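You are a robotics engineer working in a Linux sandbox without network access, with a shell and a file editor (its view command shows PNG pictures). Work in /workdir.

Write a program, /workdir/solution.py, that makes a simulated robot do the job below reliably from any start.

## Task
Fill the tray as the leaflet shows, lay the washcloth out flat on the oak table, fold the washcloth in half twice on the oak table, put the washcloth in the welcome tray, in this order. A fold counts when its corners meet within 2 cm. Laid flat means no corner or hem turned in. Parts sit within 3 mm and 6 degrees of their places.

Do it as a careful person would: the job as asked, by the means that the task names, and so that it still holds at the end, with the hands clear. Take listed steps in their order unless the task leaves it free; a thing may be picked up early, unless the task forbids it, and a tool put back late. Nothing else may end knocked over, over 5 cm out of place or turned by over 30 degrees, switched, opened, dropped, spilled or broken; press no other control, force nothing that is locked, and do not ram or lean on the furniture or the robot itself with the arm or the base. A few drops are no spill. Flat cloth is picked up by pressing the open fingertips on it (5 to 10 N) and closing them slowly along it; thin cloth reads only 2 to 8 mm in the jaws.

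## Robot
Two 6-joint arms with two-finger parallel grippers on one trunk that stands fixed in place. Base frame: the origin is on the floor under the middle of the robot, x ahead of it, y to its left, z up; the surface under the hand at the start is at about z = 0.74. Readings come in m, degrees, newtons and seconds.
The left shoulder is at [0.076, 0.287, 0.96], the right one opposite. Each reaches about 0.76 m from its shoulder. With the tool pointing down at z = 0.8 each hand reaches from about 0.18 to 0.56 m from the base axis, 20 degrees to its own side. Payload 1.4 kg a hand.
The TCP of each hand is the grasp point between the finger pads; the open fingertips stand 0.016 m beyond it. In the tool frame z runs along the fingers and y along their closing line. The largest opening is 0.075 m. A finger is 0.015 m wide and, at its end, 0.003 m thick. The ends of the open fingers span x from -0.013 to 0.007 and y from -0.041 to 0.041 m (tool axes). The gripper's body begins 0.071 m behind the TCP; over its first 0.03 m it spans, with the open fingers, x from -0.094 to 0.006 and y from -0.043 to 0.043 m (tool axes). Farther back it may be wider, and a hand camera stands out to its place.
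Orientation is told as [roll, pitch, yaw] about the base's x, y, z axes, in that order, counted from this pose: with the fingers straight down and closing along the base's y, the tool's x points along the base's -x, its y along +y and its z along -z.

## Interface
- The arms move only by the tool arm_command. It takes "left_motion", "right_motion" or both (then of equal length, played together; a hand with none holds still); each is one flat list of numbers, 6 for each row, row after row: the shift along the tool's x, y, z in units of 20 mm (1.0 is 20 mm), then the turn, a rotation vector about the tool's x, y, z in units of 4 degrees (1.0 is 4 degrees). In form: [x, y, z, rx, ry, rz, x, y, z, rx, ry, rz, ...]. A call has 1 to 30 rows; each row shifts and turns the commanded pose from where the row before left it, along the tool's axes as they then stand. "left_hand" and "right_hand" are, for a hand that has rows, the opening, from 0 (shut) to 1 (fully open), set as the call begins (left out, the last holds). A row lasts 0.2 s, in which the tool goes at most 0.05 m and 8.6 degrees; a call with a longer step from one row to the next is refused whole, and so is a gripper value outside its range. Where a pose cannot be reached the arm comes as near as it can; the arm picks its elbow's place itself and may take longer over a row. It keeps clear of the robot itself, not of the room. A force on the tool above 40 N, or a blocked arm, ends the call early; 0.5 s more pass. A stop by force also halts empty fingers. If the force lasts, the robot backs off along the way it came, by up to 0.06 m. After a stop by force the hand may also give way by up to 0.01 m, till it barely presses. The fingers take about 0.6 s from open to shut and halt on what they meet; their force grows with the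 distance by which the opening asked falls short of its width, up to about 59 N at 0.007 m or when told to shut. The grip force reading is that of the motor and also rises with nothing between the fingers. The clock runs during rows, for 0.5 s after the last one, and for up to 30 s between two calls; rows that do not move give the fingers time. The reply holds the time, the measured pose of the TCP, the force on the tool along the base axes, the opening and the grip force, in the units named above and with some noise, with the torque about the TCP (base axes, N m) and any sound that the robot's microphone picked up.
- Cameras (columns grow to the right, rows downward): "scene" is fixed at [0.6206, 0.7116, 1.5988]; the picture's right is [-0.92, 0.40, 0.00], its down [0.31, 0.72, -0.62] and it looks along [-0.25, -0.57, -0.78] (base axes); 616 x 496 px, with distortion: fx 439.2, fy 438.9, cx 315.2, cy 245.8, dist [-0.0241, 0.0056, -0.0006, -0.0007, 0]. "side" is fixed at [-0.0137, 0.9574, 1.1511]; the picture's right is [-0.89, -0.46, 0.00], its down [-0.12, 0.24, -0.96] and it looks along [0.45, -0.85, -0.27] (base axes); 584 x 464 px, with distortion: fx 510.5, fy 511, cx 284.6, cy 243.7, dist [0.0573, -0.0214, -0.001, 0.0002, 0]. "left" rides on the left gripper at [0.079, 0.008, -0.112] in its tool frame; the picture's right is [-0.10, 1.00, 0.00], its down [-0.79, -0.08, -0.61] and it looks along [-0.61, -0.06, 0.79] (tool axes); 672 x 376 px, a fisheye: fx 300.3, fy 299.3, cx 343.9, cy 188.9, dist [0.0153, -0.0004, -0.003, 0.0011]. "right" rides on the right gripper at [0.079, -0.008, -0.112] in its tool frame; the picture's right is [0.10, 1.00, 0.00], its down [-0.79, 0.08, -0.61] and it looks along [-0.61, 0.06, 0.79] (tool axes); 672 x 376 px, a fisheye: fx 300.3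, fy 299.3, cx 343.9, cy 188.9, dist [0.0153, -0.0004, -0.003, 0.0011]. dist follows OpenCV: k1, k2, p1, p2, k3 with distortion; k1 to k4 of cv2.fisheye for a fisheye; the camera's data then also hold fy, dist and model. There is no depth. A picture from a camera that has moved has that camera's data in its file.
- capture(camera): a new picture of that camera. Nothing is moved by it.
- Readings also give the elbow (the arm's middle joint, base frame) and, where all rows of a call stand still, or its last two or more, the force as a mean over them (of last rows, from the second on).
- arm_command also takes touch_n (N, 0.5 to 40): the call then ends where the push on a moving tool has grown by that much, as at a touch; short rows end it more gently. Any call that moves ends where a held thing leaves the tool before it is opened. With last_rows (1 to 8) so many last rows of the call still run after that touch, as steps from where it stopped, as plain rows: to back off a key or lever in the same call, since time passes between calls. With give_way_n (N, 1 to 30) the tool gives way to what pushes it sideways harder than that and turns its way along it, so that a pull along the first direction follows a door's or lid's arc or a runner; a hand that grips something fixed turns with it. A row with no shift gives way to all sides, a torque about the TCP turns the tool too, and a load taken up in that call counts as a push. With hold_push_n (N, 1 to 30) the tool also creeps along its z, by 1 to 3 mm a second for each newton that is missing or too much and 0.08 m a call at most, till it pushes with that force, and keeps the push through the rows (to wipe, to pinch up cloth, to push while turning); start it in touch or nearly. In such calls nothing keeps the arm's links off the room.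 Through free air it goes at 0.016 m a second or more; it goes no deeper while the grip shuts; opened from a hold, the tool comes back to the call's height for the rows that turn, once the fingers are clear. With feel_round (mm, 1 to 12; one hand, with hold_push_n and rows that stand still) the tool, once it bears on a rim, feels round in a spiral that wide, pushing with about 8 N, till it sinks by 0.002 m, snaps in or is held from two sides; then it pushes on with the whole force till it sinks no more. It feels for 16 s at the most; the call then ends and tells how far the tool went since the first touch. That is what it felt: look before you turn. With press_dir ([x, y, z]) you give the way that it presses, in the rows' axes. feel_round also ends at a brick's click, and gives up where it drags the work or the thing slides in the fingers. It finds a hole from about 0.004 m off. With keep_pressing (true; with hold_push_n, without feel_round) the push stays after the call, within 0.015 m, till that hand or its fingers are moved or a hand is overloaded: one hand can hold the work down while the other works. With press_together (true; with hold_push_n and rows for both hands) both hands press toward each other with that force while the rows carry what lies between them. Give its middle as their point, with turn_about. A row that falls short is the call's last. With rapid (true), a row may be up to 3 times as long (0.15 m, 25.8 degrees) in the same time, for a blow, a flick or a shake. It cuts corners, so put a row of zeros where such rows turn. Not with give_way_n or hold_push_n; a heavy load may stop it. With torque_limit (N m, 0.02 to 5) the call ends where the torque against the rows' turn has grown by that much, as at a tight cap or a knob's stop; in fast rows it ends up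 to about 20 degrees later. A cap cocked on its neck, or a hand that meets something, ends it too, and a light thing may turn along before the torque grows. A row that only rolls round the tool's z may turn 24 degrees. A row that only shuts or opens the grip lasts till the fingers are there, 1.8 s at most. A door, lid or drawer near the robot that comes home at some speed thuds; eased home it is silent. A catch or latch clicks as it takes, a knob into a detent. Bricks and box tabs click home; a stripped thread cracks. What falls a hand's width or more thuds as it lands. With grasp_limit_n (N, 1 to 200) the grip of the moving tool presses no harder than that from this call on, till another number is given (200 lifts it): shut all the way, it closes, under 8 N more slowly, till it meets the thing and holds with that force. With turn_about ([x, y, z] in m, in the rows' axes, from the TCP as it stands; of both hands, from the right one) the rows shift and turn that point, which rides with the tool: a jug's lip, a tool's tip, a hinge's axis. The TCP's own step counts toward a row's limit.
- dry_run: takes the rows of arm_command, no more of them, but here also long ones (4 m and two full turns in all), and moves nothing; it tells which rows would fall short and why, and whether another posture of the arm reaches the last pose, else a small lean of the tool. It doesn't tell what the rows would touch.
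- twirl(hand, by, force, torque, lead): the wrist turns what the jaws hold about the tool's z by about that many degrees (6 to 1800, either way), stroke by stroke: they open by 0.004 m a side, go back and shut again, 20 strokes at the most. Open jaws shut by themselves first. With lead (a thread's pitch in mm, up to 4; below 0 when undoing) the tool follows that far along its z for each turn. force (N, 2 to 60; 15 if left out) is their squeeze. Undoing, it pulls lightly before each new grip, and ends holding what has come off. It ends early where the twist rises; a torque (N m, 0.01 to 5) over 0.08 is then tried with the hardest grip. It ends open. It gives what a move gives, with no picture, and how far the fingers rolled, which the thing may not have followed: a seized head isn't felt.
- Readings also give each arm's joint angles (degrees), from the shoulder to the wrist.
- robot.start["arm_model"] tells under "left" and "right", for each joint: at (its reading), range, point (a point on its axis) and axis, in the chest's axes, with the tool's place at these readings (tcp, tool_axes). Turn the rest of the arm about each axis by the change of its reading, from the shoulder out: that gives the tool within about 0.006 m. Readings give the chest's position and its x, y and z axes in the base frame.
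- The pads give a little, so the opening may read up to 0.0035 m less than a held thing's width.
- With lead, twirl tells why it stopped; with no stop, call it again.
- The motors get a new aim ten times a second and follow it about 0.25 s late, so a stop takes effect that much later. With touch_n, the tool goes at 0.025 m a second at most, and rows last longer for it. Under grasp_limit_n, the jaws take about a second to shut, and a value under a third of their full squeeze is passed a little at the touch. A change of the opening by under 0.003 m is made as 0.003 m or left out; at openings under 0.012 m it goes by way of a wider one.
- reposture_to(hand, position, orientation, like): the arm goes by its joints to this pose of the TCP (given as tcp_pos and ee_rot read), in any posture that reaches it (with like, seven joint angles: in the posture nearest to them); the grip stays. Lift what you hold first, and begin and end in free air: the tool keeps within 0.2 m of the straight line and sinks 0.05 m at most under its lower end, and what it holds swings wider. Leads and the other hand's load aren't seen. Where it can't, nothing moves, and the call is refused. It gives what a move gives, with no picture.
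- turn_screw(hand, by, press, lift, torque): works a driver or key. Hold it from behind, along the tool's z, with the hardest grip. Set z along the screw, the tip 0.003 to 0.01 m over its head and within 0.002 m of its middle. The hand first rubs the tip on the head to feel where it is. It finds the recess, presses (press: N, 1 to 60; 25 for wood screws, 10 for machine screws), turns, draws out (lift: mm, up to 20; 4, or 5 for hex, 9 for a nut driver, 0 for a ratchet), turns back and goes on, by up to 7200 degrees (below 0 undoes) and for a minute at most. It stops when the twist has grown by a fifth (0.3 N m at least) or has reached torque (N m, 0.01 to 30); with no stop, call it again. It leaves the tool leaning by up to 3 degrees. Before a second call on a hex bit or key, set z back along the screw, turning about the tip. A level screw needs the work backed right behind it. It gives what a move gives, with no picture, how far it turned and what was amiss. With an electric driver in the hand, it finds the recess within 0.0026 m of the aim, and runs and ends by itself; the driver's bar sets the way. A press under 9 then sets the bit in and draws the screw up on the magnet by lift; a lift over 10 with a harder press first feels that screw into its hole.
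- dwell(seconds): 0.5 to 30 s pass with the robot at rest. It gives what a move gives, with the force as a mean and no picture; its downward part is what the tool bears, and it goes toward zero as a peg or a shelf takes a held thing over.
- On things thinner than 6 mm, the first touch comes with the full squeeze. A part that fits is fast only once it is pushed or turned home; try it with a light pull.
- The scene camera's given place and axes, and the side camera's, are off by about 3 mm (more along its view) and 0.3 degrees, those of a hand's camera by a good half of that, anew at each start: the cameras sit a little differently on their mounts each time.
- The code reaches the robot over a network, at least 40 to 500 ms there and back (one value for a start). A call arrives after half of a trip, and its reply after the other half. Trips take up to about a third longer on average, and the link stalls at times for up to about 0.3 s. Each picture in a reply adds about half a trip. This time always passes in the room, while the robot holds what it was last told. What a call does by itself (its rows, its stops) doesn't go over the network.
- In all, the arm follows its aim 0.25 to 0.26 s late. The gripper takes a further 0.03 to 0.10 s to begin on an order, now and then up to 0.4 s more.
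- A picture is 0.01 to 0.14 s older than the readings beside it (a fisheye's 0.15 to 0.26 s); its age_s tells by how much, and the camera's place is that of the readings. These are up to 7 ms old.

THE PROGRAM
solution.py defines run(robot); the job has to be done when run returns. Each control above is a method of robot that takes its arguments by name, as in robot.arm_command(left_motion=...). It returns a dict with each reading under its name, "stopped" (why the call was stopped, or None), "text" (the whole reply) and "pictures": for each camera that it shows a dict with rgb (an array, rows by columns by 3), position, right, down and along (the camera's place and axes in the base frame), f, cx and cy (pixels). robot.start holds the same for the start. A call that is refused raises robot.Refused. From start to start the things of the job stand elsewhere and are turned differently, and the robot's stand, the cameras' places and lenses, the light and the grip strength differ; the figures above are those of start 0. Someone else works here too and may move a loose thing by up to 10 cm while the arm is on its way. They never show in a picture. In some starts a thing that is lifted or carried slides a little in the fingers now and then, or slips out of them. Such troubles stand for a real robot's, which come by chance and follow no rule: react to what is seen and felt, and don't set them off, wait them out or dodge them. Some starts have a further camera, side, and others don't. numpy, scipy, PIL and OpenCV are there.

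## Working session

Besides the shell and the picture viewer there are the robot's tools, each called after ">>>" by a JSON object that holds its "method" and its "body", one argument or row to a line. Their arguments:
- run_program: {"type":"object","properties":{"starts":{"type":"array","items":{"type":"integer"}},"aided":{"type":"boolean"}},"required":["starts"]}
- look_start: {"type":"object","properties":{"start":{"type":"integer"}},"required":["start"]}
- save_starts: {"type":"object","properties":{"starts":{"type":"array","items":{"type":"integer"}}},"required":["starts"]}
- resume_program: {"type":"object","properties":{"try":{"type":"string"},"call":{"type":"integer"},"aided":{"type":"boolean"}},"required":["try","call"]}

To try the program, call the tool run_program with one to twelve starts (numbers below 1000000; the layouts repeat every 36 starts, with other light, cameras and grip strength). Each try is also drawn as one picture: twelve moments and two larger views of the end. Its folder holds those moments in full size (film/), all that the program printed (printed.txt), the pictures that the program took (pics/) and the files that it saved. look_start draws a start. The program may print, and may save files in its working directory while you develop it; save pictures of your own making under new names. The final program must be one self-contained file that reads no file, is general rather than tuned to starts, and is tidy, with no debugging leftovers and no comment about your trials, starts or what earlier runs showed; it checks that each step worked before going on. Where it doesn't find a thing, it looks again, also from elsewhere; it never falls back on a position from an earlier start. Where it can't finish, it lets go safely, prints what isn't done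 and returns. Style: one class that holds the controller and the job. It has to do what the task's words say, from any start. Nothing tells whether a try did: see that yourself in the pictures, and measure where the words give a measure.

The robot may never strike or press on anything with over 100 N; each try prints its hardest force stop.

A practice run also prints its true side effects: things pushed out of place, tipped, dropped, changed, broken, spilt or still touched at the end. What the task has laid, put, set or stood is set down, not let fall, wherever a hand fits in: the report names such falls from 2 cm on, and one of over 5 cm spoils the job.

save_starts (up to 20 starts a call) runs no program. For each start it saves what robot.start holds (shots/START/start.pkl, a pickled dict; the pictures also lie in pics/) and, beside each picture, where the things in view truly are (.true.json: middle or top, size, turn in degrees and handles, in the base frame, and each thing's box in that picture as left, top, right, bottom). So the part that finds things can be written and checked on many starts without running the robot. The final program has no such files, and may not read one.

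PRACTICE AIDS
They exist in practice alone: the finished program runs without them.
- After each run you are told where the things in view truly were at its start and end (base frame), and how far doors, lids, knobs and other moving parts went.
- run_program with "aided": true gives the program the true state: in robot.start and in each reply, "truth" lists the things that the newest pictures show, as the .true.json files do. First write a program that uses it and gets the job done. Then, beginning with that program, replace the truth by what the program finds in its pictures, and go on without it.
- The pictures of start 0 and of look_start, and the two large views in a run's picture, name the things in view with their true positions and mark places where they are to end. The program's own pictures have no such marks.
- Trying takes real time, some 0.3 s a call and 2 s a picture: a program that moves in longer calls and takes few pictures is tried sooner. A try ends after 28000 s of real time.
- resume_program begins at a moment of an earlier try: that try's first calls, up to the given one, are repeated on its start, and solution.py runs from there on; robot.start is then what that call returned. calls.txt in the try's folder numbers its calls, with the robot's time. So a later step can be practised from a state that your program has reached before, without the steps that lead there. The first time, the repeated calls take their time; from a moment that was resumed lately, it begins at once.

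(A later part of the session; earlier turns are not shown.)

```bash
cd /workdir/dev; sed -n 1,330p src/h_cloth.py
```

```text
    # ------------------------------------------------------------------ seeing the cloth

    def footprint(self, views, middle, half, height=0.004):
        """The cloth's outline near a spot, counterclockwise in even steps, and where the pictures cut it off; None if it is not there."""
        grid = self.level_grid(np.subtract(middle[:2], half), np.add(middle[:2], half), TABLE + height, STEP)
        votes, seen = np.zeros((2,) + grid.shape[:2])
        for view in views:
            pixels = self.project(view, grid)
            weight = self.clear(view, pixels) * unit(view["place"] - grid)[..., 2] ** 16
            votes += weight * self.sample(self.likeness(view, "cloth"), pixels)
            seen += weight
        mask = ndimage.gaussian_filter(votes / (seen + 1e-12), 0.6) > 0.5
        contours = cv2.findContours(np.uint8(ndimage.binary_closing(mask, iterations=2) | mask), cv2.RETR_EXTERNAL, cv2.CHAIN_APPROX_NONE)[0]
        contour = max(contours, key=cv2.contourArea, default=None)
        if contour is None or cv2.contourArea(contour) * STEP ** 2 < 0.001:
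            return None, None
        j, i = contour[:, 0].T
        points = np.c_[ndimage.gaussian_filter1d(grid[i, j], 1, axis=0, mode="wrap"), ~ndimage.binary_erosion(seen > 1e-9, iterations=2)[i, j]]
        points = points if enclosed(points) > 0 else points[::-1]
        run = np.cumsum(size((points - np.roll(points, 1, 0))[:, :2]))
        points = self.resample(np.arange(0, run[-1], STEP), run, points, period=run[-1])
        return points[:, :3], points[:, 3] > 0

    def see_cloth(self, about, height=0.004):
        """The whole outline of the cloth, from as many pictures as it takes, beginning with these points."""
        views, places = [], [self.patch(self.site + [x, y, 0], 0.17) for x, y in ((0, 0), (0, 0.22), (0, -0.25), (0.2, 0))]
        for _ in range(8):
            views.append(self.observe(HANDS, about, 0.34, 0, views, 0.2))
            views = [view for view in views if view is not None]
            outline, cut = self.footprint(views, self.site, 0.55, height)
            if outline is not None and not cut.any():
                self.cloth_views = views
                return outline
            if outline is not None:
                about = np.r_[self.patch(outline[cut][cut.sum() // 2], 0.06), outline[cut][::10]]
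            elif places:
                about = places.pop(0)
        raise RuntimeError("the washcloth is not to be seen")

    @staticmethod
    def tips(outline, cut=None):
        """The corners of an outline: index, point, angle and inward heading."""
        count = round(0.022 / STEP)
        before, after = (heading((np.roll(outline, shift, 0) - outline).T) for shift in (count, -count))
        angle = (before - after) % 360
        sharpest = (angle == ndimage.minimum_filter1d(angle, count + 1, mode="wrap")) & (angle < 140)
        if cut is not None:
            sharpest &= ~ndimage.maximum_filter1d(cut, count + 1, mode="wrap")
        return [dict(index=k, point=outline[k], angle=angle[k], inward=after[k] + angle[k] / 2) for k in np.flatnonzero(sharpest)]

    @staticmethod
    def between(outline, one, two):
        """The stretch of an outline from one corner to another."""
        return np.roll(outline, -one["index"], 0)[:(two["index"] - one["index"]) % len(outline) + 1]

    def hems(self, outline):
        """Pairs of corners, with how unlike the ends of one whole hem they look."""
        pairs = []
        for one, two in itertools.permutations(self.tips(outline), 2):
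            arc = self.between(outline, one, two)
            if size(arc[-1] - arc[0]) > 0.1:
                courses = np.unwrap(heading((arc[10:] - arc[:-10]).T), period=360)
                dents = np.clip(-np.diff(courses[::8]), 0, None).sum()
                blunt = sum(max(tip["angle"] - 95, 0) / 20 + max(70 - tip["angle"], 0) / 60 for tip in (one, two))
                doubled = sum(size((tip["point"] - point)[:2]) < 0.05 for tip in (one, two) for point in self.doubled)
                pairs.append((abs(len(arc) * STEP - CLOTH) / 0.04 + dents / 50 + np.ptp(courses) / 100 + blunt + 1.5 * doubled, one, two))
        return sorted(pairs, key=lambda pair: pair[0])

    def square(self, outline):
        """The corners of a cloth that lies open, from the near left one on counterclockwise, and how far it is from flat."""
        tips = [tip for tip in self.tips(outline) if tip["angle"] < 115]
        if len(tips) != 4:
            return None, np.inf
        faults = [(1 - enclosed(outline) / CLOTH ** 2) * CLOTH]
        for one, two in zip(tips, tips[1:] + tips[:1]):
            arc = self.between(outline, one, two)
            faults += [CLOTH - size(arc[-1] - arc[0]), 1.3 * abs((arc - arc[0]) @ np.cross(UP, unit(arc[-1] - arc[0]))).max()]
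        corners = np.array([tip["point"] - 0.002 * toward(tip["inward"]) for tip in tips])
        return np.roll(corners, -(corners[:, 0] - corners[:, 1]).argmin(), 0), max(faults)

    def tip_again(self, view, known):
        """The point at which to pinch a corner, from a closer picture; the corner may stand up from the table."""
        tips = []
        for height in (0.006, 0.022, 0.04):
            outline, cut = self.footprint([view], known["point"], 0.09, height)
            tips += [(size((tip["point"] - known["point"])[:2]) + abs(wrap(tip["inward"] - known["inward"])) / 3000 + height / 3, tip)
                     for tip in ([] if outline is None else self.tips(outline, cut))]
        _, tip = min(tips + [(0.06, known)], key=lambda pair: pair[0])
        point = tip["point"] + 0.022 * toward(tip["inward"])
        if tip is known and self.sample(self.likeness(view, "cloth"), self.project(view, point[None]))[0] < 0.5:
            raise RuntimeError("the washcloth's corner is not where it was")
        self.say("tip again", tip is not known, (tip["point"] - known["point"]) * 1000)
        return point

    def box(self, outline):
        """Middle, forward and leftward directions and half sizes of the rectangle round an outline."""
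        middle, _, angle = cv2.minAreaRect(np.float32(outline[:, :2]))
        ahead = toward(wrap(angle, 90))
        left = np.cross(UP, ahead)
        return spot(middle, TABLE), ahead, left, np.ptp(outline @ ahead) / 2, np.ptp(outline @ left) / 2

    def hem(self, view, point, out, reach=0.035):
        """How far beyond a point the cloth ends in a level direction; None if a picture does not show it."""
        offsets = np.arange(-reach, reach, 0.001)
        lines = point + offsets[:, None, None] * out + np.linspace(-0.008, 0.008, 5)[:, None] * np.cross(UP, out)
        pixels = self.project(view, lines)
        like, free = self.sample(self.likeness(view, "cloth"), pixels) > 0.5, self.clear(view, pixels)
        ends = ndimage.binary_erosion(free, np.ones((5, 1)))[:-1] & like[:-1] & ~like[1:]
        found = [offsets[np.flatnonzero(column)[-1]] + 0.0005 for column in ends.T if column.any()]
        return np.median(found) if len(found) > 2 else None

    def corner(self, view, guess, one, two, reach=0.035):
        """Where a picture shows the corner whose hems face these two ways; None if it does not."""
        for _ in range(2):
            for out, other in ((one, two), (two, one)):
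                beyond = self.hem(view, guess - 0.025 * other, out, reach)
                if beyond is None:
                    return None
                guess = guess + beyond * out
        return guess

    def find_site(self, views):
        """Choose where the cloth is to be spread: beside the tray, just inside the table's near edge."""
        grid = self.level_grid((0.13, self.tray[1] - 0.2), (self.tray[0] - 0.12, self.tray[1] + 0.45), TABLE, STEP)
        rises, seen = np.zeros((2, len(grid) - 2))
        for view in views:
            pixels = self.project(view, grid)
            free = self.clear(view, pixels)
            bright, free = self.sample(self.tints(view), pixels)[..., 2], free[2:] & free[:-2]
            rises += (np.clip(bright[2:] - bright[:-2], -0.3, 0.3) * free).sum(1)
            seen += free.sum(1)
        self.edge = grid[(rises / (seen + 100)).argmax() + 1, 0, 0]
        self.site = np.array([max(self.edge + 0.034, 0.235) + CLOTH / 2, max(self.tray[1] + 0.29, 0.03), TABLE])

    # ------------------------------------------------------------------ handling the cloth

    def pinches(self, hand, point, across, opening, skews=(0,)):
        """Ways to pinch at a spot with the jaws closing about along a heading, the best first."""
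        side, skew, pitch = (np.ravel(axis) for axis in np.meshgrid((90, -90), skews, np.arange(-45, 41, 5)))
        out = heading(point - self.arm[hand]["base"])
        yaws = out + wrap(across + side + skew - out)
        tools = facing(yaws, pitch)
        places = spot(point, self.floor(point) + 0.004) - TIP * tools[..., 2]
        costs = np.max([self.strain(hand, places, tools, np.full(len(yaws), width), ()) for width in (opening, opening / 2, 0)], 0)
        costs += abs(skew) / 30 + abs(pitch + 5) / 30
        return [dict(hand=hand, point=point, yaw=yaws[k], tool=tools[k], cost=costs[k]) for k in np.argsort(costs)
                if np.isfinite(costs[k]) and point[0] - abs(tools[k, 0, 1]) * opening / 2 > self.edge - 0.002]

    def pair(self, options, opening, apart=0.065):
        """The easiest two of these pinches, one for each hand, in which the hands keep this far apart; None if there are none."""
        best, bodies = {}, []
        for hand in HANDS:
            best[hand] = sorted(options[hand], key=lambda option: option["cost"])[:25]
            if not best[hand]:
                return None
            points, tools = (np.array([option[key] for option in best[hand]]) for key in ("point", "tool"))
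            places = points - TIP * tools[..., 2]
            bodies.append(self.body(hand, np.stack([self.joints_for(hand, places + far * self.retreat(tools), tools) for far in (0, 0.1)], 1), opening))
        gaps = self.apart((bodies[0][0][:, None], bodies[0][1]), bodies[1]).min(-1)
        costs = np.add.outer(*([option["cost"] for option in best[hand]] for hand in HANDS))
        costs += np.where(gaps > apart, 2 * ramp(gaps - apart, 0.025, 0), np.inf)
        choice = np.unravel_index(costs.argmin(), costs.shape)
        return {hand: best[hand][k] for hand, k in zip(HANDS, choice)} if np.isfinite(costs.min()) else None

    def by_tips(self, hand, point, tool, ease=True):
        """The tool pose that brings the fingertips to a point."""
        tool = self.eased(hand, point - TIP * tool[:, 2], tool) if ease else tool
        return point - TIP * tool[:, 2], tool

    @staticmethod
    def fingertips(pose):
        return pose[0] + TIP * pose[1][:, 2]

    def clearance(self, poses, width):
        """Distance between the two arms at tool poses."""
        return self.apart(*(self.body(hand, self.joints_for(hand, *poses[hand]), width) for hand in HANDS))

    def abreast(self, points, tools):
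        """Tool poses that bring both hands' fingertips to points, leaning apart as far as the hands need."""
        hinge = np.cross(UP, unit(points["left"] - points["right"]))
        for lean in np.radians(range(0, 60, 8)):
            poses = {hand: self.by_tips(hand, points[hand], turn(-self.arm[hand]["side"] * lean * hinge) @ tools[hand]) for hand in HANDS}
            if self.clearance(poses, 0.02) > 0.078:
                break
        return poses

    def hover(self, grips, opening):
        """Bring hands over the spots of their pinches, and look."""
        for hand in HANDS:
            if hand not in grips:
                self.park(hand)
        for aside in np.arange(0, 0.07, 0.01):
            poses = {hand: self.clear_pose(hand, grip["point"] - TIP * grip["tool"][:, 2] - [0, aside * self.arm[hand]["side"], 0],
                                           grip["tool"], self.retreat(grip["tool"])) for hand, grip in grips.items()}
            if len(poses) < 2 or self.clearance(poses, JAW) > 0.085:
                break
        for k, (hand, pose) in enumerate(poses.items()):
            with self.at_work(list(poses)[:k]):
                self.travel(hand, self.joints_for(hand, *pose), opening)
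        return {hand: self.look(hand) for hand in grips}

    def haul(self, path, step=0.025, **options):
        """Straight moves with cloth in the jaws, through the poses of one or both hands."""
        why = self.glide({hand: [poses[hand] for poses in path] for hand in path[0]}, step, stray=0.06, **options)
        if why or min(self.width(hand) for hand in path[0]) < 0.001:
            raise RuntimeError(f"the washcloth is no longer held as it was: {why}")

    def press(self, grips, height, force):
        """Press the fingertips on the cloth; returns the tool poses at which they meet it."""
        poses = {hand: self.by_tips(hand, spot(grip["point"], self.floor(grip["point"]) + height), grip["tool"], False) for hand, grip in grips.items()}
        if self.glide({hand: [(place + 0.04 * self.retreat(tool), tool), (place + 0.012 * UP, tool)] for hand, (place, tool) in poses.items()},
                      0.02, stray=0.03):
            raise RuntimeError("the hands cannot get down to the washcloth")
        tracks = {}
        for hand, pose in poses.items():
            q, lag = self.joints_for(hand, *pose), self.solve(hand, *self.aim[hand]) - self.joints(hand)
            tracks[hand] = self.within_range(hand, q + 0.8 * lag + np.outer((0, 0.5, 1, 1), self.bearing(hand, q, -force * UP) - q))
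        self.play(tracks)
        for _ in range(2):
            lacking = {hand: force - self.now[hand + "_ft_force"][2] for hand in grips}
            if max(lacking.values()) > force / 2:
                self.say("press more", lacking)
                self.play({hand: self.within_range(hand, np.array([self.bearing(hand, self.solve(hand, *self.aim[hand]), -lack * UP)] * 2))
                           for hand, lack in lacking.items() if lack > force / 2})
        return poses

    def pinch(self, grips, height=0.002, least=0.001):
        """Press the open fingertips on the cloth, shut them on at least this thickness and lift a little; returns where they pressed."""
        poses = self.press(grips, height, 7.5)
        spots = {hand: self.fingertips(self.pose(hand)) for hand in grips}
        self.hold_still(list(grips), 2, 0.0, grasp_limit_n=200)
        self.play({hand: self.joints_for(hand, place + np.outer((0, 0.008, 0.016, 0.016), UP), np.array([tool] * 4))
                   for hand, (place, tool) in poses.items()})
        self.say("pinched", [round(self.width(hand) * 1000, 1) for hand in grips])
        if min(self.width(hand) for hand in grips) < least:
            raise RuntimeError("the fingers have not caught enough of the washcloth")
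        return spots

    def let_go(self, hands, opening, sweep=np.zeros(3)):
        """Open the jaws, draw them off the cloth and take the hands up; notes where they leave a corner that is doubled."""
        self.doubled = [self.pose(hand)[0] for hand in hands if self.width(hand) > 0.0062]
        self.hold_still(hands, 1, opening)
        with contextlib.suppress(RuntimeError):
            ends = {hand: self.by_tips(hand, self.fingertips(pose) + sweep, pose[1]) for hand, pose in zip(hands, map(self.goal, hands))}
            self.glide({hand: [end, self.clear_pose(hand, *end)] for hand, end in ends.items()}, 0.015, stray=0.06)
        self.withdraw(hands)

    def abandon_cloth(self):
        """After a mishap: lower whatever part of the cloth is still held onto its site, and let go."""
        holding = [hand for hand in HANDS if 0.001 < self.width(hand) < 0.02]
        for hand in HANDS:
            if hand not in holding:
                self.hold_still([hand], 1, 0.06)
                self.withdraw([hand])
        if holding:
            points, tools = ({hand: self.goal(hand)[k] for hand in holding} for k in (0, 1))
            middle = np.mean(list(points.values()), 0)
            shift = spot(np.clip(middle - self.site, -0.08, 0.08) + self.site - middle, 0) * (middle[2] > TABLE + 0.1)
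            for share in (1, 0):
                ends = {hand: spot(point + shift, self.floor(point + shift) + 0.012 + share * (point[2] - TABLE - 0.02)) for hand, point in points.items()}
                poses = self.abreast(ends, tools) if len(holding) == 2 else {hand: self.by_tips(hand, ends[hand], tools[hand]) for hand in holding}
                self.glide({hand: [pose] for hand, pose in poses.items()}, 0.02, stray=1)
            self.let_go(holding, 0.06)

    def lag(self, hand):
        """How far a hand's fingertips trail their command."""
        return self.fingertips(self.goal(hand)) - self.fingertips(self.pose(hand))

    def span(self, pose):
        """Distance between the two hands' fingertips, as they stand or as commanded."""
        return size(self.fingertips(pose("left")) - self.fingertips(pose("right")))

    # ------------------------------------------------------------------ laying the cloth out

    def plan_spread(self, one, two):
        """The easiest way to take a hem by its two corners and bring it square before the robot; None if there is none."""
        chord, plans = heading(two["point"] - one["point"]), []
        for hands, way in ((HANDS, -1), (HANDS[::-1], 1)):
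            swing, options = wrap(90 * way - chord), {}
            if abs(swing) > 110:
                continue
            for hand, tip, diagonal in zip(hands, (one, two), (45, 135)):
                options[hand] = self.pinches(hand, tip["point"] + 0.022 * toward(tip["inward"]), tip["inward"] + 90, 0.06, range(-60, 61, 15))
                out = heading(self.site + [way * 0.13, -0.125 * self.arm[hand]["side"], 0] - self.arm[hand]["base"])
                for option in options[hand]:
                    off = option["yaw"] + swing + wrap(chord + diagonal - tip["inward"]) - out
                    option.update(tip=tip, end=out + np.clip(off, -80, 80), cost=option["cost"] + max(abs(off) - 80, 0) / 15)
            grips = self.pair(options, 0.06)
            if grips and all(self.clearance(poses, 0.02) > 0.055 for poses in self.hem_path(grips, self.hoist(grips)[:3])):
                plans.append(dict(grips=grips, way=way, cost=sum(grip["cost"] for grip in grips.values()) + abs(swing) / 90 + 3 * (way > 0)))
        return min(plans, key=lambda plan: plan["cost"], default=None)

    def hem_path(self, grips, stations):
        """The poses in which both hands carry a hem through stations: its middle, the gap between its ends, and the share of its turn."""
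        askew = wrap(heading(grips["left"]["point"] - grips["right"]["point"]) - 90)
        return [self.abreast({hand: middle - self.arm[hand]["side"] * gap / 2 * toward(90 + (1 - share) * askew) for hand in HANDS},
                             {hand: facing(grip["yaw"] + share * (grip["end"] - grip["yaw"]), -10) for hand, grip in grips.items()})
                for middle, gap, share in stations]

    def hoist(self, grips):
        """The stations through which a hem goes from the table to where the cloth hangs free."""
        left, right = (spot(grips[hand]["point"], TABLE) for hand in HANDS)
        first, top, gap = (left + right) / 2, np.array([0.38, self.site[1], TABLE]), size(left - right)
        return [(first + share * (top - first) + height * UP, gap - share * max(gap - 0.22, 0), share)
                for share, height in ((0, 0.07), (0.3, 0.16), (0.65, 0.25), (1, 0.33))]

    def spread(self, grips, way, **_):
        """Lift the cloth by two corners, pull the hem between them straight, and lay the cloth out while drawing it along."""
        for hand, view in self.hover(grips, 0.06).items():
            grips[hand]["point"] = self.tip_again(view, grips[hand]["tip"])
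        self.pinch(grips)
        stations = self.hoist(grips)
        self.haul(self.hem_path(grips, stations))
        top, gap, _ = stations[-1]
        while gap < 0.42 and self.span(self.goal) - self.span(self.pose) < 0.012:
            gap += 0.02
            self.haul(self.hem_path(grips, [(top, gap, 1)]), 0.01, rest=1)
        gap = self.span(self.pose) + 0.003
        self.say("taut", gap)
        run = 0.357 if way < 0 else min(0.357, self.site[0] - 0.07)
        stations = [(self.site + [way * (0.124 - share * run), 0, height], gap, 1) for share, height in (
            (1, 0.31), (0.93, 0.275), (0.735, 0.215), (0.37, 0.115), (0.09, 0.04), (0, 0.008))]
        self.haul(self.hem_path(grips, stations[:1]), 0.02, rest=4)
        self.haul(self.hem_path(grips, stations[1:]))
        self.let_go(HANDS, 0.06)

    def smooth(self, corners, ends):
        """Stroke two corners of the open cloth outward, so that its hems straighten; False if the hands cannot."""
        outs = {hand: unit(corners[k] - corners.mean(0)) for hand, k in zip(HANDS, ends)}
```

```bash
cd /workdir/dev; sed -n 330,620p src/h_cloth.py
```

```text
        outs = {hand: unit(corners[k] - corners.mean(0)) for hand, k in zip(HANDS, ends)}
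        grips = self.pair({hand: self.pinches(hand, corners[k], 0, 0.012, range(-90, 90, 15)) for hand, k in zip(HANDS, ends)}, 0.012, 0.105)
        if grips:
            for hand, grip in grips.items():
                grip["point"] = grip["point"] - 0.024 * outs[hand]
            self.hover(grips, 0.012)
            tracks = {}
            for hand, (place, tool) in self.press(grips, 0.004, 4).items():
                postures = self.joints_for(hand, place + np.outer((0.005, 0.01, 0.015, 0.02, 0.025, 0.025), outs[hand]), np.array([tool] * 6))
                tracks[hand] = np.array([self.bearing(hand, q, -4 * UP) for q in postures] + [postures[-1]])
            self.play(tracks)
            self.let_go(HANDS, 0.025)
            self.doubled = []
        return bool(grips)

    def drag(self, point, across, stations, height=0.004, opening=0.06):
        """Pinch the cloth with one hand and draw it through stations; False if no hand can."""
        grips = [grip for hand in HANDS for grip in self.pinches(hand, point, across, opening, range(-75, 76, 15))[:1]]
        if grips:
            grip = min(grips, key=lambda grip: grip["cost"] + 8 * size((np.array(stations) - self.arm[grip["hand"]]["base"])[:, :2]).max())
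            hand = grip["hand"]
            self.hover({hand: grip}, opening)
            self.pinch({hand: grip}, height)
            self.haul([{hand: self.by_tips(hand, station, grip["tool"])} for station in stations])
            self.let_go([hand], 0.06)
        return bool(grips)

    def nudge(self, outline, shift, ranks):
        """Draw the cloth along the table by a part of its outline that ranks first."""
        for k in np.argsort(ranks)[:120:10]:
            point = outline[k] + 0.03 * unit(outline.mean(0) - outline[k])
            if self.drag(point, heading(shift), [spot(point + share * shift, self.floor(point + share * shift) + rise)
                                                 for share, rise in ((0, 0.03), (0.3, 0.025), (0.7, 0.02), (1, 0.012))]):
                return

    def uncover(self, name):
        """Draw the cloth off a part that was last seen at its edge, or aside if a part is nowhere to be seen."""
        if self.clues or name in self.things and self.tray_local(self.middle(name))[1] < TRAY_HALF[1]:
            return
        outline = self.see_cloth(self.patch(self.site, 0.17))
        if name in self.things:
            gaps = size(outline[:, None, :2] - np.array(self.things[name]["posts"])[:, :2]).min(1)
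            self.say("uncover", name, gaps.min())
            if gaps.min() < 0.012:
                self.nudge(outline, 0.07 * unit(spot(outline.mean(0) - self.middle(name), 0)), abs(gaps - 0.035))
        else:
            shift = spot(self.site + [0, 0.06 * np.sign(self.site[1] - outline[:, 1].mean()), 0] - outline.mean(0), 0)
            self.say("uncover", name, shift)
            self.nudge(outline, shift, -outline @ shift)

    def tumble(self, outline):
        """Lift the cloth by a corner, so that it hangs open, and lay it down with its lowest corner on the right.

        Where layers lie on each other, a narrow pinch well inside a square corner takes the top one alone.
        The loose corners of a folded cloth are at its far left.
        """
        folded, tips = self.layers(outline, 0.04), self.tips(outline)
        layered = folded or 0.4 < enclosed(outline) / CLOTH ** 2 < 0.55
        ranks = [-tip["point"][:2].sum() if folded else abs(tip["angle"] - 90) / 300 if layered else tip["point"][1] for tip in tips]
        inset, *pinch = (0.052, 0.006, self.dice.uniform(0.036, 0.05)) if layered or self.doubled else (0.022, 0.002, 0.06)
        for k in np.argsort(ranks + self.dice.uniform(0, 0.05, len(tips))):
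            point = tips[k]["point"] + inset * toward(tips[k]["inward"])
            top = self.site + [0, -0.09, 0.42]
            stations = [spot(point + share * (top - point), TABLE + height) for share, height in ((0, 0.06), (0.4, 0.2), (0.8, 0.34), (1, 0.42))]
            stations += [self.site + [0, y, height] for y, height in ((-0.02, 0.3), (0.08, 0.16), (0.16, 0.05), (0.18, 0.012))]
            self.say("tumble", point)
            if self.drag(point, tips[k]["inward"] + 90, stations, *pinch):
                return

    def flatten(self):
        """Lay the cloth out flat at its site; returns its corners.

        It is spread by one hem after another for as long as that opens it further, and else tumbled.
        """
        last, best, idle, strokes = None, 0, 0, []
        for attempt in range(3 * self.patience):
            outline = self.see_cloth(self.patch(self.site, 0.17))
            (corners, fault), share = self.square(outline), enclosed(outline) / CLOTH ** 2
            self.report("seen", outline, fault)
            placed = fault < 0.06 and abs(heading(corners[3] - corners[0])) < 15 and self.near_grips(corners)
            if placed and fault < 0.012 + 0.001 * min(attempt, 8):
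                return corners
            with self.attempt(self.abandon_cloth):
                if placed and strokes:
                    self.say("smooth", self.smooth(corners, strokes.pop(0)))
                    continue
                idle = 0 if share > best + 0.05 else idle + (last == "spread")
                best = max(best, share)
                hems = self.hems(outline)[:6]
                plans = [(cost + self.dice.uniform(0, 0.2 + 0.6 * idle), self.plan_spread(one, two)) for cost, one, two in hems]
                _, plan = min(((cost + (0.4 if share > 0.87 else 0.1) * plan["cost"], plan) for cost, plan in plans if plan),
                              key=lambda pair: pair[0], default=(0, None))
                self.say("hems", " ".join(f"{c:.1f}/{p['cost'] if p else 99:.1f}" for c, p in plans))
                shift = self.site + [0.02, 0, 0] - spot((outline.min(0) + outline.max(0)) / 2, TABLE)
                stuck = idle > (0 if share < 0.55 else 3 if share < 0.87 else 6) or self.folded and self.layers(outline, 0.04)
                if last != "nudge" and not stuck and size(shift) > 0.03 and hems and not plans[0][1]:
                    last = "nudge"
                    self.say("nudge", shift)
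                    self.nudge(outline, shift, -outline @ shift)
                elif plan and not stuck:
                    last, strokes = "spread", [(0, 1), (3, 2)]
                    self.say("spread", plan["way"], *[np.r_[g["tip"]["point"][:2] * 1000, g["yaw"], g["end"]].round() for g in plan["grips"].values()])
                    self.spread(**plan)
                else:
                    last = "tumble"
                    self.tumble(outline)
                    best = 0
        raise RuntimeError("the washcloth does not lie flat")

    # ------------------------------------------------------------------ folding and stowing the cloth

    def near_grips(self, corners):
        """The pinches with which both hands take the near hem of the open cloth by its ends; None if they cannot."""
        left, options = unit(corners[0] - corners[1]), {}
        back = np.cross(UP, left)
        for hand, corner in zip(HANDS, corners):
            side = self.arm[hand]["side"]
            options[hand] = [grip for grip in self.pinches(hand, corner - 0.014 * back + 0.018 * side * left, heading(back), 0.033, (0, -15, 15))
                             if abs(grip["yaw"] - heading(left) + 90 - 90 * side) < 20]
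        return self.pair(options, 0.033)

    def fold_over(self, corners):
        """Fold the flat cloth's near hem onto its far one, with a hand at each corner.

        The top layer is laid a little to the left, since it takes the inner way round the second fold.
        """
        ahead, left = unit(corners[2:].sum(0) - corners[:2].sum(0)), unit(corners[0] - corners[1])
        near, far, out = dict(zip(HANDS, corners[:2])), dict(zip(HANDS, corners[:1:-1])), dict(zip(HANDS, (left, -left)))
        grips = self.near_grips(corners)
        for hand, view in self.hover(grips, 0.033).items():
            found = self.corner(view, near[hand], np.cross(UP, left), out[hand], 0.02)
            if found is None:
                raise RuntimeError("the washcloth's corner is not where it was")
            grips[hand]["point"] = grips[hand]["point"] + found - near[hand]
        self.pinch(grips, least=0.003)
        self.folded = True
        self.report("pinched")
        starts = {hand: grip["point"] for hand, grip in grips.items()}
        pull = np.clip(starts["left"][0] / 2 + starts["right"][0] / 2 - 0.24, 0, None) * ahead
        far = {hand: far[hand] - pull for hand in HANDS}
        flaps = {hand: 0.032 * ahead + 0.018 * out[hand] for hand in HANDS}
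        ends, lags = {hand: far[hand] - flaps[hand] for hand in HANDS}, dict.fromkeys(HANDS, 0)

        def carry(stations, step):
            self.haul([self.abreast(
                {hand: spot(starts[hand] - pull + share * (ends[hand] - starts[hand] + pull), TABLE + height) + lags[hand] for hand in HANDS},
                {hand: turn(np.radians(roll) * left) @ facing(grips[hand]["yaw"], -5) for hand in HANDS}) for share, height, roll in stations], step)

        carry(((0, 0.025, 0), (0.1, 0.05, 0), (0.3, 0.08, 7), (0.5, 0.088, 14), (0.7, 0.075, 25)), 0.02)
        for hand in HANDS:
            found = self.corner(self.look(hand), far[hand] - 0.01 * ahead, ahead, out[hand])
            self.spy.log[-1].update(found=found)
            if found is not None:
                far[hand], ends[hand] = found, found - flaps[hand]
        spare = size(ends["left"] - ends["right"]) - size(starts["left"] - starts["right"]) - 0.008
        ends = {hand: ends[hand] - spare / 2 * out[hand] + 0.006 * left for hand in HANDS}
        carry(((0.84, 0.05, 35), (0.93, 0.03, 35)), 0.015)
        pulling = (self.lag("left") - self.lag("right")) @ left / 2
        for hand in HANDS:
            view, point = self.look(hand), spot(far[hand] - 0.008 * out[hand], TABLE + 0.004)
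            beyond = self.hem(view, point, ahead, 0.025), self.hem(view, point - CLOTH / 2 * ahead - 0.012 * out[hand] + 0.005 * UP, -ahead)
            self.say("bottom layer", hand, [b and round(b * 1000) for b in beyond])
            if None not in beyond:
                ends[hand] = ends[hand] + np.clip(sum(beyond) / 2, -0.008, 0.008) * ahead
            lags[hand] = self.lag(hand) - pulling * out[hand]
        self.report("short")
        carry(((0.98, 0.026, 35), (1, 0.02, 35)), 0.01)
        self.report("over")
        self.let_go(HANDS, 0.05, 0.02 * ahead + 0.02 * UP)

    def fold_across(self, outline):
        """Fold the right end of the once folded cloth onto its left end, moving in line with the first fold.

        The outer finger is set just off the end, so that it scoops up both layers.
        """
        middle, ahead, left, _, length = self.box(outline)
        along = (outline - middle) @ left
        near = [outline[(abs(along - side * (length - 0.035)) < 0.02) & ((outline - middle) @ ahead < 0)].mean(0) for side in (1, -1)]
        left = unit(near[0] - near[1])
        hand, ahead = "left", np.cross(left, UP)
        line = spot(middle + ((near[0] - middle) @ ahead + 0.104) * ahead, TABLE + 0.004)
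        grip = next((grip for grip in self.pinches(hand, line - (length - 0.019) * left, heading(left), 0.042) if abs(grip["yaw"]) < 90), None)
        if not grip:
            raise RuntimeError("the washcloth's end is out of reach")
        tool, grip["tool"] = grip["tool"], turn(np.radians(SCOOP) * ahead) @ grip["tool"]
        beyond = self.hem(self.hover({hand: grip}, 0.042)[hand], line - length * left, -left, 0.02)
        if beyond is None:
            raise RuntimeError("the washcloth's end is not where it was")
        grip["point"] = grip["point"] - beyond * left
        start = self.pinch({hand: grip}, 0.003, 0.0046)[hand]
        self.report("pinched")
        hem = line + ((start - line) @ ahead - 0.002) * ahead + (length - 0.008) * left

        def carry(stations, step, lag=0):
            self.haul([{hand: self.by_tips(hand, spot(start + share * (hem - 0.032 * left - start), TABLE + height) + lag,
                                           turn(-np.radians(roll) * ahead) @ tool)} for share, height, roll in stations], step)

        carry(((0.1, 0.045, 0), (0.3, 0.085, 9), (0.5, 0.1, 18), (0.7, 0.085, 32), (0.84, 0.062, 45), (0.93, 0.036, 45)), 0.018)
        beyond = self.hem(self.look(hand), hem + 0.005 * ahead, left, 0.03)
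        self.say("left hem", beyond, self.lag(hand) * 1000)
        hem = hem + (beyond or 0) * left
        carry(((0.99, 0.033, 45), (1, 0.025, 45)), 0.01, self.lag(hand))
        self.report("over")
        self.let_go([hand], 0.035, 0.02 * left + 0.02 * UP)

    def layers(self, outline, leeway):
        """How many times a cloth with this outline is neatly folded: 2, 1, or else 0; corners that miss each other make it larger."""
        middle, ahead, left, _, length = self.box(outline)
        depth = max(np.ptp(outline[side * (outline - middle) @ left > length - 0.045] @ ahead) for side in (1, -1))
        if depth < 0.138 or enclosed(outline) < 1.7 * depth * length:
            return 0
        if 0.14 < 2 * length and max(depth, 2 * length) < 0.158 + leeway:
            return 2
        return int(0.285 < 2 * length < 0.318 + leeway and depth < 0.153 + leeway)

    def fold_twice(self):
        """Lay the cloth out flat and fold it twice, beginning anew where a fold goes wrong."""
        done = tries = 0
        for attempt in range(2 * self.patience):
            corners = None if done else self.flatten()
            with self.attempt(self.abandon_cloth):
                self.fold_across(outline) if done else self.fold_over(corners)
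            outline = self.see_cloth(self.patch((0.45, self.site[1] + 0.07 * done), (0.1, 0.17 - 0.07 * done)), 0.008 + 0.004 * done)
            count = self.layers(outline, 0.0005 * max(attempt - 5, 0))
            self.report(f"fold{done + 1}", outline, np.array(self.box(outline)[3:]) * 2000, count)
            if count == 2 and done:
                return
            tries = tries + 1 if done else 0
            done = int(count == 1 and tries < 3)
        raise RuntimeError("the washcloth is not folded")

    def draw_in(self, outline):
        """Take the folded cloth by its closed fold and draw it over the rim into the tray's bay.

        The hand leans back over the cloth on the way, which keeps the layers from sliding on each other.
        """
        middle, ahead, left, _, length = self.box(outline)
        point, frame = middle - (length - 0.04) * left + 0.012 * UP, turn([0, 0, self.tray[2]])
        bay = self.tray_points([BAY[0], 0, BAY_FLOOR])
        x, y, _ = (point - bay) @ frame
        stations = [(point + 0.012 * UP - 0.01 * left, 0, 10)] * int(y > 0.15) + [(bay + frame @ [share * x, run, rise], -swing * x, 40) for share, run, rise, swing in (
            (0.4, 0.24, 0.045, 180), (0.05, 0.19, 0.065, 100), (0, 0.13, 0.065, 20), (0, 0.05, 0.055, 0), (0, 0.01, 0.035, 0),
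            (0, -0.02, 0.015, 0)) if run < max(y - 0.02, -0.01)]

        def poses(grip):
            square = turn(np.radians(-heading(ahead)) * UP) @ grip["tool"]
            return [(station, frame @ turn(np.radians(yaw) * UP) @ turn([-np.radians(roll), 0, 0]) @ square) for station, yaw, roll in stations]

        grips = [grip for hand in HANDS for grip in self.pinches(hand, point, heading(left), 0.064, (0, -15, 15)) if abs(grip["yaw"]) < 90]
        for grip in grips:
            station, tool = poses(grip)[-1]
            grip["cost"] += 6 * size(twist(self.by_tips(grip["hand"], station, tool)[1] @ tool.T)) + 8 * size((bay - self.arm[grip["hand"]]["base"])[:2])
        if not grips:
            raise RuntimeError("the washcloth's fold is out of reach")
        grip = min(grips, key=lambda grip: grip["cost"])
        hand = grip["hand"]
        beyond = self.hem(self.hover({hand: grip}, 0.064)[hand], point - 0.04 * left, -left, 0.02)
        if beyond is None:
            raise RuntimeError("the washcloth's fold is not where it was")
        grip["point"] = point - beyond * left
        self.pinch({hand: grip}, 0.006, 0.008)
        self.report("pinched", None, hand, np.degrees(np.arcsin(grip["tool"][2, 0])), x, y)
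        self.haul([{hand: self.by_tips(hand, *pose)} for pose in poses(grip)], 0.015)
        self.report("in", None, np.degrees(twist(self.pose(hand)[1] @ poses(grip)[-1][1].T)).round())
        self.let_go([hand], 0.06)

    def stow(self):
        """Put the folded cloth into the tray's bay."""
        about = self.patch((0.45, self.site[1] + 0.07), 0.1)
        for attempt in range(self.patience):
            self.refind_tray()
            outline = self.see_cloth(about, 0.018 if attempt else 0.012)
            beyond = (abs(self.tray_local(outline)[:, :2] - (BAY[0], 0)) - BAY[1:]).max()
            self.report("stowed" if attempt else "before", outline, np.array(self.box(outline)[3:]) * 2000, beyond, heading(self.box(outline)[1]))
            if beyond < 0.004 * attempt:
                return
            with self.attempt(self.abandon_cloth):
                self.draw_in(outline)
                about = self.patch(self.tray_points([BAY[0], 0, 0]), 0.11)
        raise RuntimeError("the washcloth is not in the tray")
```

```bash
cd /workdir/dev; cat src/b_arm.py
```

```text
    # ------------------------------------------------------------------ kinematics

    def read_arm(self, hand):
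        """Link lengths and joint ranges from the robot's description of an arm."""
        model = self.robot.start["arm_model"][hand]
        chest = np.array(self.robot.start["chest position"])
        at = np.radians(model["at"])[JOINTS]
        point = np.array(model["point"])[JOINTS] + chest
        roll_axis = unit(model["axis"][6])
        wrist = point[5] + roll_axis * ((point[4] - point[5]) @ roll_axis)
        forearm = point[3] - point[2]
        return dict(
            side=1 if hand == "right" else -1, range=np.radians(model["range"])[JOINTS],
            base=spot(point[0], point[1, 2]), lead=size(point[1, :2] - point[0, :2]),
            upper=size(point[2] - point[1]), fore=size(forearm), link=size(wrist - point[3]),
            kink=at[1] + at[2] - np.arctan2(size(forearm[:2]), forearm[2]),
            wrist=np.array(model["tool_axes"]) @ (wrist - chest - model["tcp"]))

    def read_mount(self, hand):
        """Place and axes of a hand's camera in its tool frame."""
        picture = self.robot.start["pictures"][hand]
        place, axes = self.reading(hand)
        return axes.T @ (picture["position"] - place), axes.T @ self.given_axes(picture)

    def reading(self, hand):
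        roll, pitch, yaw = self.now[hand + "_ee_rot"]
        return np.array(self.now[hand + "_tcp_pos"]), facing(yaw, pitch, roll)

    def chain(self, hand, q):
        """Tool place, tool axes and the points shoulder, elbow, forearm's end and wrist."""
        arm = self.arm[hand]
        q = np.moveaxis(np.asarray(q), -1, 0)[..., None]
        swing = np.degrees(arm["side"] * q[0, ..., 0])
        out, across = toward(swing), toward(swing + 90)
        slope = q[1] + q[2] + q[3]
        shoulder = arm["base"] + arm["lead"] * out
        elbow = shoulder + arm["upper"] * (np.sin(q[1]) * out + np.cos(q[1]) * UP)
        bend = q[1] + q[2] - arm["kink"]
        end = elbow + arm["fore"] * (np.sin(bend) * out + np.cos(bend) * UP)
        link = np.sin(slope) * out + np.cos(slope) * UP
        back = np.cos(slope) * out - np.sin(slope) * UP
        lean, roll = arm["side"] * (np.pi / 2 - q[4]), arm["side"] * q[5]
        beside = np.cos(lean) * across - np.sin(lean) * link
        axes = np.stack([np.cos(roll) * back + np.sin(roll) * beside, np.cos(roll) * beside - np.sin(roll) * back,
                         np.cos(lean) * link + np.sin(lean) * across], -1)
        wrist = end + arm["link"] * link
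        return wrist - axes @ arm["wrist"], axes, (shoulder, elbow, end, wrist), (out, across, back)

    def solve(self, hand, place, axes):
        """Joint angles for tool poses; the elbow is left straight where a pose is too far."""
        arm = self.arm[hand]
        reach = place + axes @ arm["wrist"] - arm["base"]
        swing = np.arctan2(reach[..., 1], reach[..., 0])
        out, across = toward(np.degrees(swing)), toward(np.degrees(swing) + 90)
        along = axes[..., 2]
        slope = np.arctan2((along * out).sum(-1), along[..., 2]) % (2 * np.pi)
        r = size(reach[..., :2]) - arm["lead"] - arm["link"] * np.sin(slope)
        z = reach[..., 2] - arm["link"] * np.cos(slope)
        upper, fore = arm["upper"], arm["fore"]
        bend = np.arccos(np.clip((r * r + z * z - upper ** 2 - fore ** 2) / (2 * upper * fore), -1, 1))
        lift = np.arctan2(r, z) - np.arctan2(fore * np.sin(bend), upper + fore * np.cos(bend))
        ahead = np.sin(slope)[..., None] * UP - np.cos(slope)[..., None] * out
        lean = np.arcsin(np.clip((along * across).sum(-1), -1, 1))
        roll = np.arctan2((axes[..., 1] * ahead).sum(-1), -(axes[..., 0] * ahead).sum(-1))
        side = arm["side"]
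        return np.stack([side * swing, lift, bend + arm["kink"], slope - lift - bend - arm["kink"],
                         np.pi / 2 - side * lean, side * roll], -1)

    def slack(self, hand, q):
        """Degrees to the nearest joint limit or to a straight elbow."""
        arm = self.arm[hand]
        room = np.minimum(q - arm["range"][:, 0], arm["range"][:, 1] - q).min(-1)
        return np.degrees(np.minimum(room, (q[..., 2] - arm["kink"] - 0.1) / 2))

    def within_range(self, hand, q):
        low, high = self.arm[hand]["range"].T
        return np.clip(q, np.maximum(low + 0.005, np.where(np.arange(6) == 2, self.arm[hand]["kink"] + 0.11, -9)), high - 0.005)

    def give(self, hand, q, flaw):
        """How far each joint truly stands from its reading."""
        place, axes, (shoulder, elbow, end, wrist), (out, across, back) = self.chain(hand, q)
        grip = place + axes @ [-0.035, 0, -0.1]
        masses = [(1.47, (shoulder + elbow) / 2), (0.98, (elbow + end) / 2), (0.87, (end + 3 * wrist) / 4), (0.75, grip)]
        load = [9.8 * sum(m * ((c - pivot) * out).sum(-1) for m, c in masses[k:])
                for k, pivot in enumerate((shoulder, elbow, end))]
        load.append(self.arm[hand]["side"] * (back * np.cross(grip - wrist, -7.35 * UP)).sum(-1))
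        load = np.stack(load, -1)
        error = np.zeros(np.shape(q)) + flaw[:6]
        error[..., 1:5] += flaw[6:10] * load
        error[..., 3:5] += flaw[10:12] * np.tanh(load[..., 2:] / 0.05)
        return error

    def true_pose(self, hand, q, flaw=None):
        """Where the tool truly is at these joint readings."""
        flaw = self.flaw[hand] if flaw is None else flaw
        place, axes = self.chain(hand, q + self.give(hand, q, flaw))[:2]
        base, tilt = self.arm[hand]["base"], turn([flaw[15], flaw[16], 0])
        return (place + axes @ flaw[17:20] - base) @ tilt.T + base + flaw[12:15], tilt @ axes @ turn(flaw[20:23])

    def joints_for(self, hand, place, axes):
        """Joint readings at which the tool truly has this pose."""
        flaw = self.flaw[hand]
        base, tilt = self.arm[hand]["base"], turn([flaw[15], flaw[16], 0])
        axes = tilt.T @ axes @ turn(flaw[20:23]).T
        q = self.solve(hand, (place - base - flaw[12:15]) @ tilt + base - axes @ flaw[17:20], axes)
        readings = q - self.give(hand, q - flaw[:6], flaw)
        straight = q[..., 2] < self.arm[hand]["kink"] + 0.02
        readings[..., 2] = np.where(straight, self.arm[hand]["kink"], readings[..., 2])
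        return readings

    def joints(self, hand):
        return self.solve(hand, *self.reading(hand))

    def pose(self, hand):
        """True pose of the tool now."""
        return self.true_pose(hand, self.joints(hand))

    def goal(self, hand):
        """True pose that the tool is commanded to."""
        return self.true_pose(hand, self.solve(hand, *self.aim[hand]))

    def width(self, hand):
        return self.now[hand + "_gripper_width"]

    # ------------------------------------------------------------------ motion

    @contextlib.contextmanager
    def attempt(self, remedy):
        """A piece of work after whose failure the remedy is applied, so that it can be tried again."""
        try:
            yield
        except MISHAPS as trouble:
            self.say("TROUBLE", trouble)
            for _ in range(2):
                with contextlib.suppress(*MISHAPS):
                    return remedy()

    @contextlib.contextmanager
    def at_work(self, hands):
        """A while in which these hands stay where they are, and neither make way nor go to look."""
        self.busy = set(hands)
        try:
            yield
        finally:
            self.busy = set()

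    @staticmethod
    def strides(places, axes, step, degrees):
        """How many rows of this length and turn it takes from each pose to the next."""
        spins = np.degrees(size(twist(axes[1:] @ axes[:-1].transpose(0, 2, 1))))
        return np.maximum(size(np.diff(places, axis=0)) / step, spins / degrees)

    @staticmethod
    def resample(marks, stations, track, **options):
        return np.stack([np.interp(marks, stations, column, **options) for column in track.T], 1)

    def play(self, tracks, grip=None, **options):
        """Run joint tracks of one or both hands as rows; returns why it stopped early, if it did."""
        count, strides, poses = max(len(track) for track in tracks.values()), [], {}
        tracks = {hand: np.vstack([self.solve(hand, *self.aim[hand]), track] + [track[-1]] * (count - len(track))) for hand, track in tracks.items()}
        for hand, track in tracks.items():
            self.last_moved = hand
            if self.slack(hand, track[-1]) < 0:
                raise RuntimeError(f"a pose is beyond the {hand} arm")
            strides.append(self.strides(*self.chain(hand, track)[:2], 0.046, 8))
        marks = np.concatenate([k + np.linspace(0, 1, int(stride) + 2)[1:] for k, stride in enumerate(np.max(strides, 0))])
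        for hand, track in tracks.items():
            poses[hand] = list(zip(*self.chain(hand, self.resample(marks, np.arange(count + 1), track))[:2]))
        for hand, width in (grip or {}).items():
            options[hand + "_hand"] = float(np.clip(width / JAW, 0, 1))
        for first in range(0, len(marks), 30):
            aim = dict(self.aim)
            for hand in tracks:
                rows = []
                for place, axes in poses[hand][first:first + 30]:
                    was, old = aim[hand]
                    rows += [*(old.T @ (place - was) / 0.02), *(np.degrees(twist(old.T @ axes)) / 4)]
                    aim[hand] = place, axes
                options[hand + "_motion"] = [round(float(value), 5) for value in rows]
            try:
                self.now, self.aim = self.robot.arm_command(**options), aim
            except self.robot.Refused as refusal:
                raise RuntimeError(f"a move was refused: {refusal}") from refusal
            short = {key.split()[0]: text for key, text in self.now.items() if "out of reach" in key}
            why = self.now["stopped"] or min(short.values(), default=None)
            if why:
                self.adrift.update(tracks)
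                for hand in tracks:
                    self.aim[hand] = self.reading(hand) if self.now["stopped"] else poses[hand][first + int(why.split()[1]) - 1]
                    if hand in short and "other arm" not in short[hand]:
                        self.shunned[hand].append(self.solve(hand, *self.aim[hand]))
                return why
        return None

    def anchor(self, hand):
        """In free air, command a hand anew to where it stands if a stop has left its command unknown."""
        if hand in self.adrift:
            place, turned, joints = (self.now[hand + key] for key in ("_tcp_pos", "_ee_rot", "_joint angles"))
            self.aim[hand] = self.reading(hand)
            with contextlib.suppress(self.robot.Refused):
                self.now = self.robot.reposture_to(hand=hand, position=list(place), orientation=list(turned), like=list(joints))
                self.adrift.remove(hand)

    def lines(self, paths, step, stray):
        """Joint tracks that take one or both tools, in step, on straight lines through true poses, or within stray of them."""
        was = {hand: self.goal(hand) for hand in paths}
        tracks = {hand: [] for hand in paths}
        for leg in zip(*paths.values()):
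            shifts = {hand: (np.asarray(place, float) - was[hand][0], twist(was[hand][1].T @ (was[hand][1] if axes is None else axes)))
                      for hand, (place, axes) in zip(paths, leg)}
            count = max(max(size(shift) / step, np.degrees(size(spin)) / min(7.5, 400 * step)) for shift, spin in shifts.values())
            share = np.linspace(0, 1, int(count) + 2)[1:, None]
            for hand, (shift, spin) in shifts.items():
                places, turns = was[hand][0] + share * shift, was[hand][1] @ turn(share * spin)
                tracks[hand].append(self.within_range(hand, self.joints_for(hand, places, turns)))
                if size(self.true_pose(hand, tracks[hand][-1])[0] - places).max() > stray:
                    raise RuntimeError(f"a straight move is beyond the {hand} arm")
                was[hand] = places[-1], turns[-1]
        return {hand: np.concatenate(track) for hand, track in tracks.items()}

    def glide(self, paths, step=0.03, grip=None, rest=0, stray=0.012, **options):
        """Straight moves of one or both tools through lists of true poses."""
        tracks = self.lines(paths, step, stray)
        for hand, track in tracks.items():
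            tracks[hand] = np.concatenate([track] + [track[-1:]] * rest)
        return self.play(tracks, None if grip is None else dict.fromkeys(paths, grip), **options)

    def move(self, hand, place, axes=None, step=0.03, **options):
        return self.glide({hand: [(place, axes)]}, step, **options)

    def hold_still(self, hands, rows=1, width=None, **options):
        """Rows without a move, for the jaws or for pressing."""
        tracks = {hand: np.array([self.within_range(hand, self.solve(hand, *self.aim[hand]))] * rows) for hand in hands}
        return self.play(tracks, None if width is None else dict.fromkeys(hands, width), **options)

    def settle(self, hand, place, axes, within=0.0007, tries=5):
        """Shift the command until the tool is read to be at a place in spite of the joints' friction."""
        for _ in range(tries):
            miss = place - self.pose(hand)[0]
            if size(miss[:2]) < within and abs(miss[2]) < 2.5 * within:
                return
            aim = self.goal(hand)[0]
            if size(aim + miss - place) > 0.012:
                return
            self.steer(hand, [(aim + 0.4 * miss, axes), (aim + 0.8 * miss, axes)])

    def steer(self, hand, path, step=0.03, **options):
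        """Straight moves of one tool, which nothing is expected to stop."""
        why = self.glide({hand: path}, step, **options)
        if why:
            raise RuntimeError(f"the {hand} arm was stopped: {why}")
```

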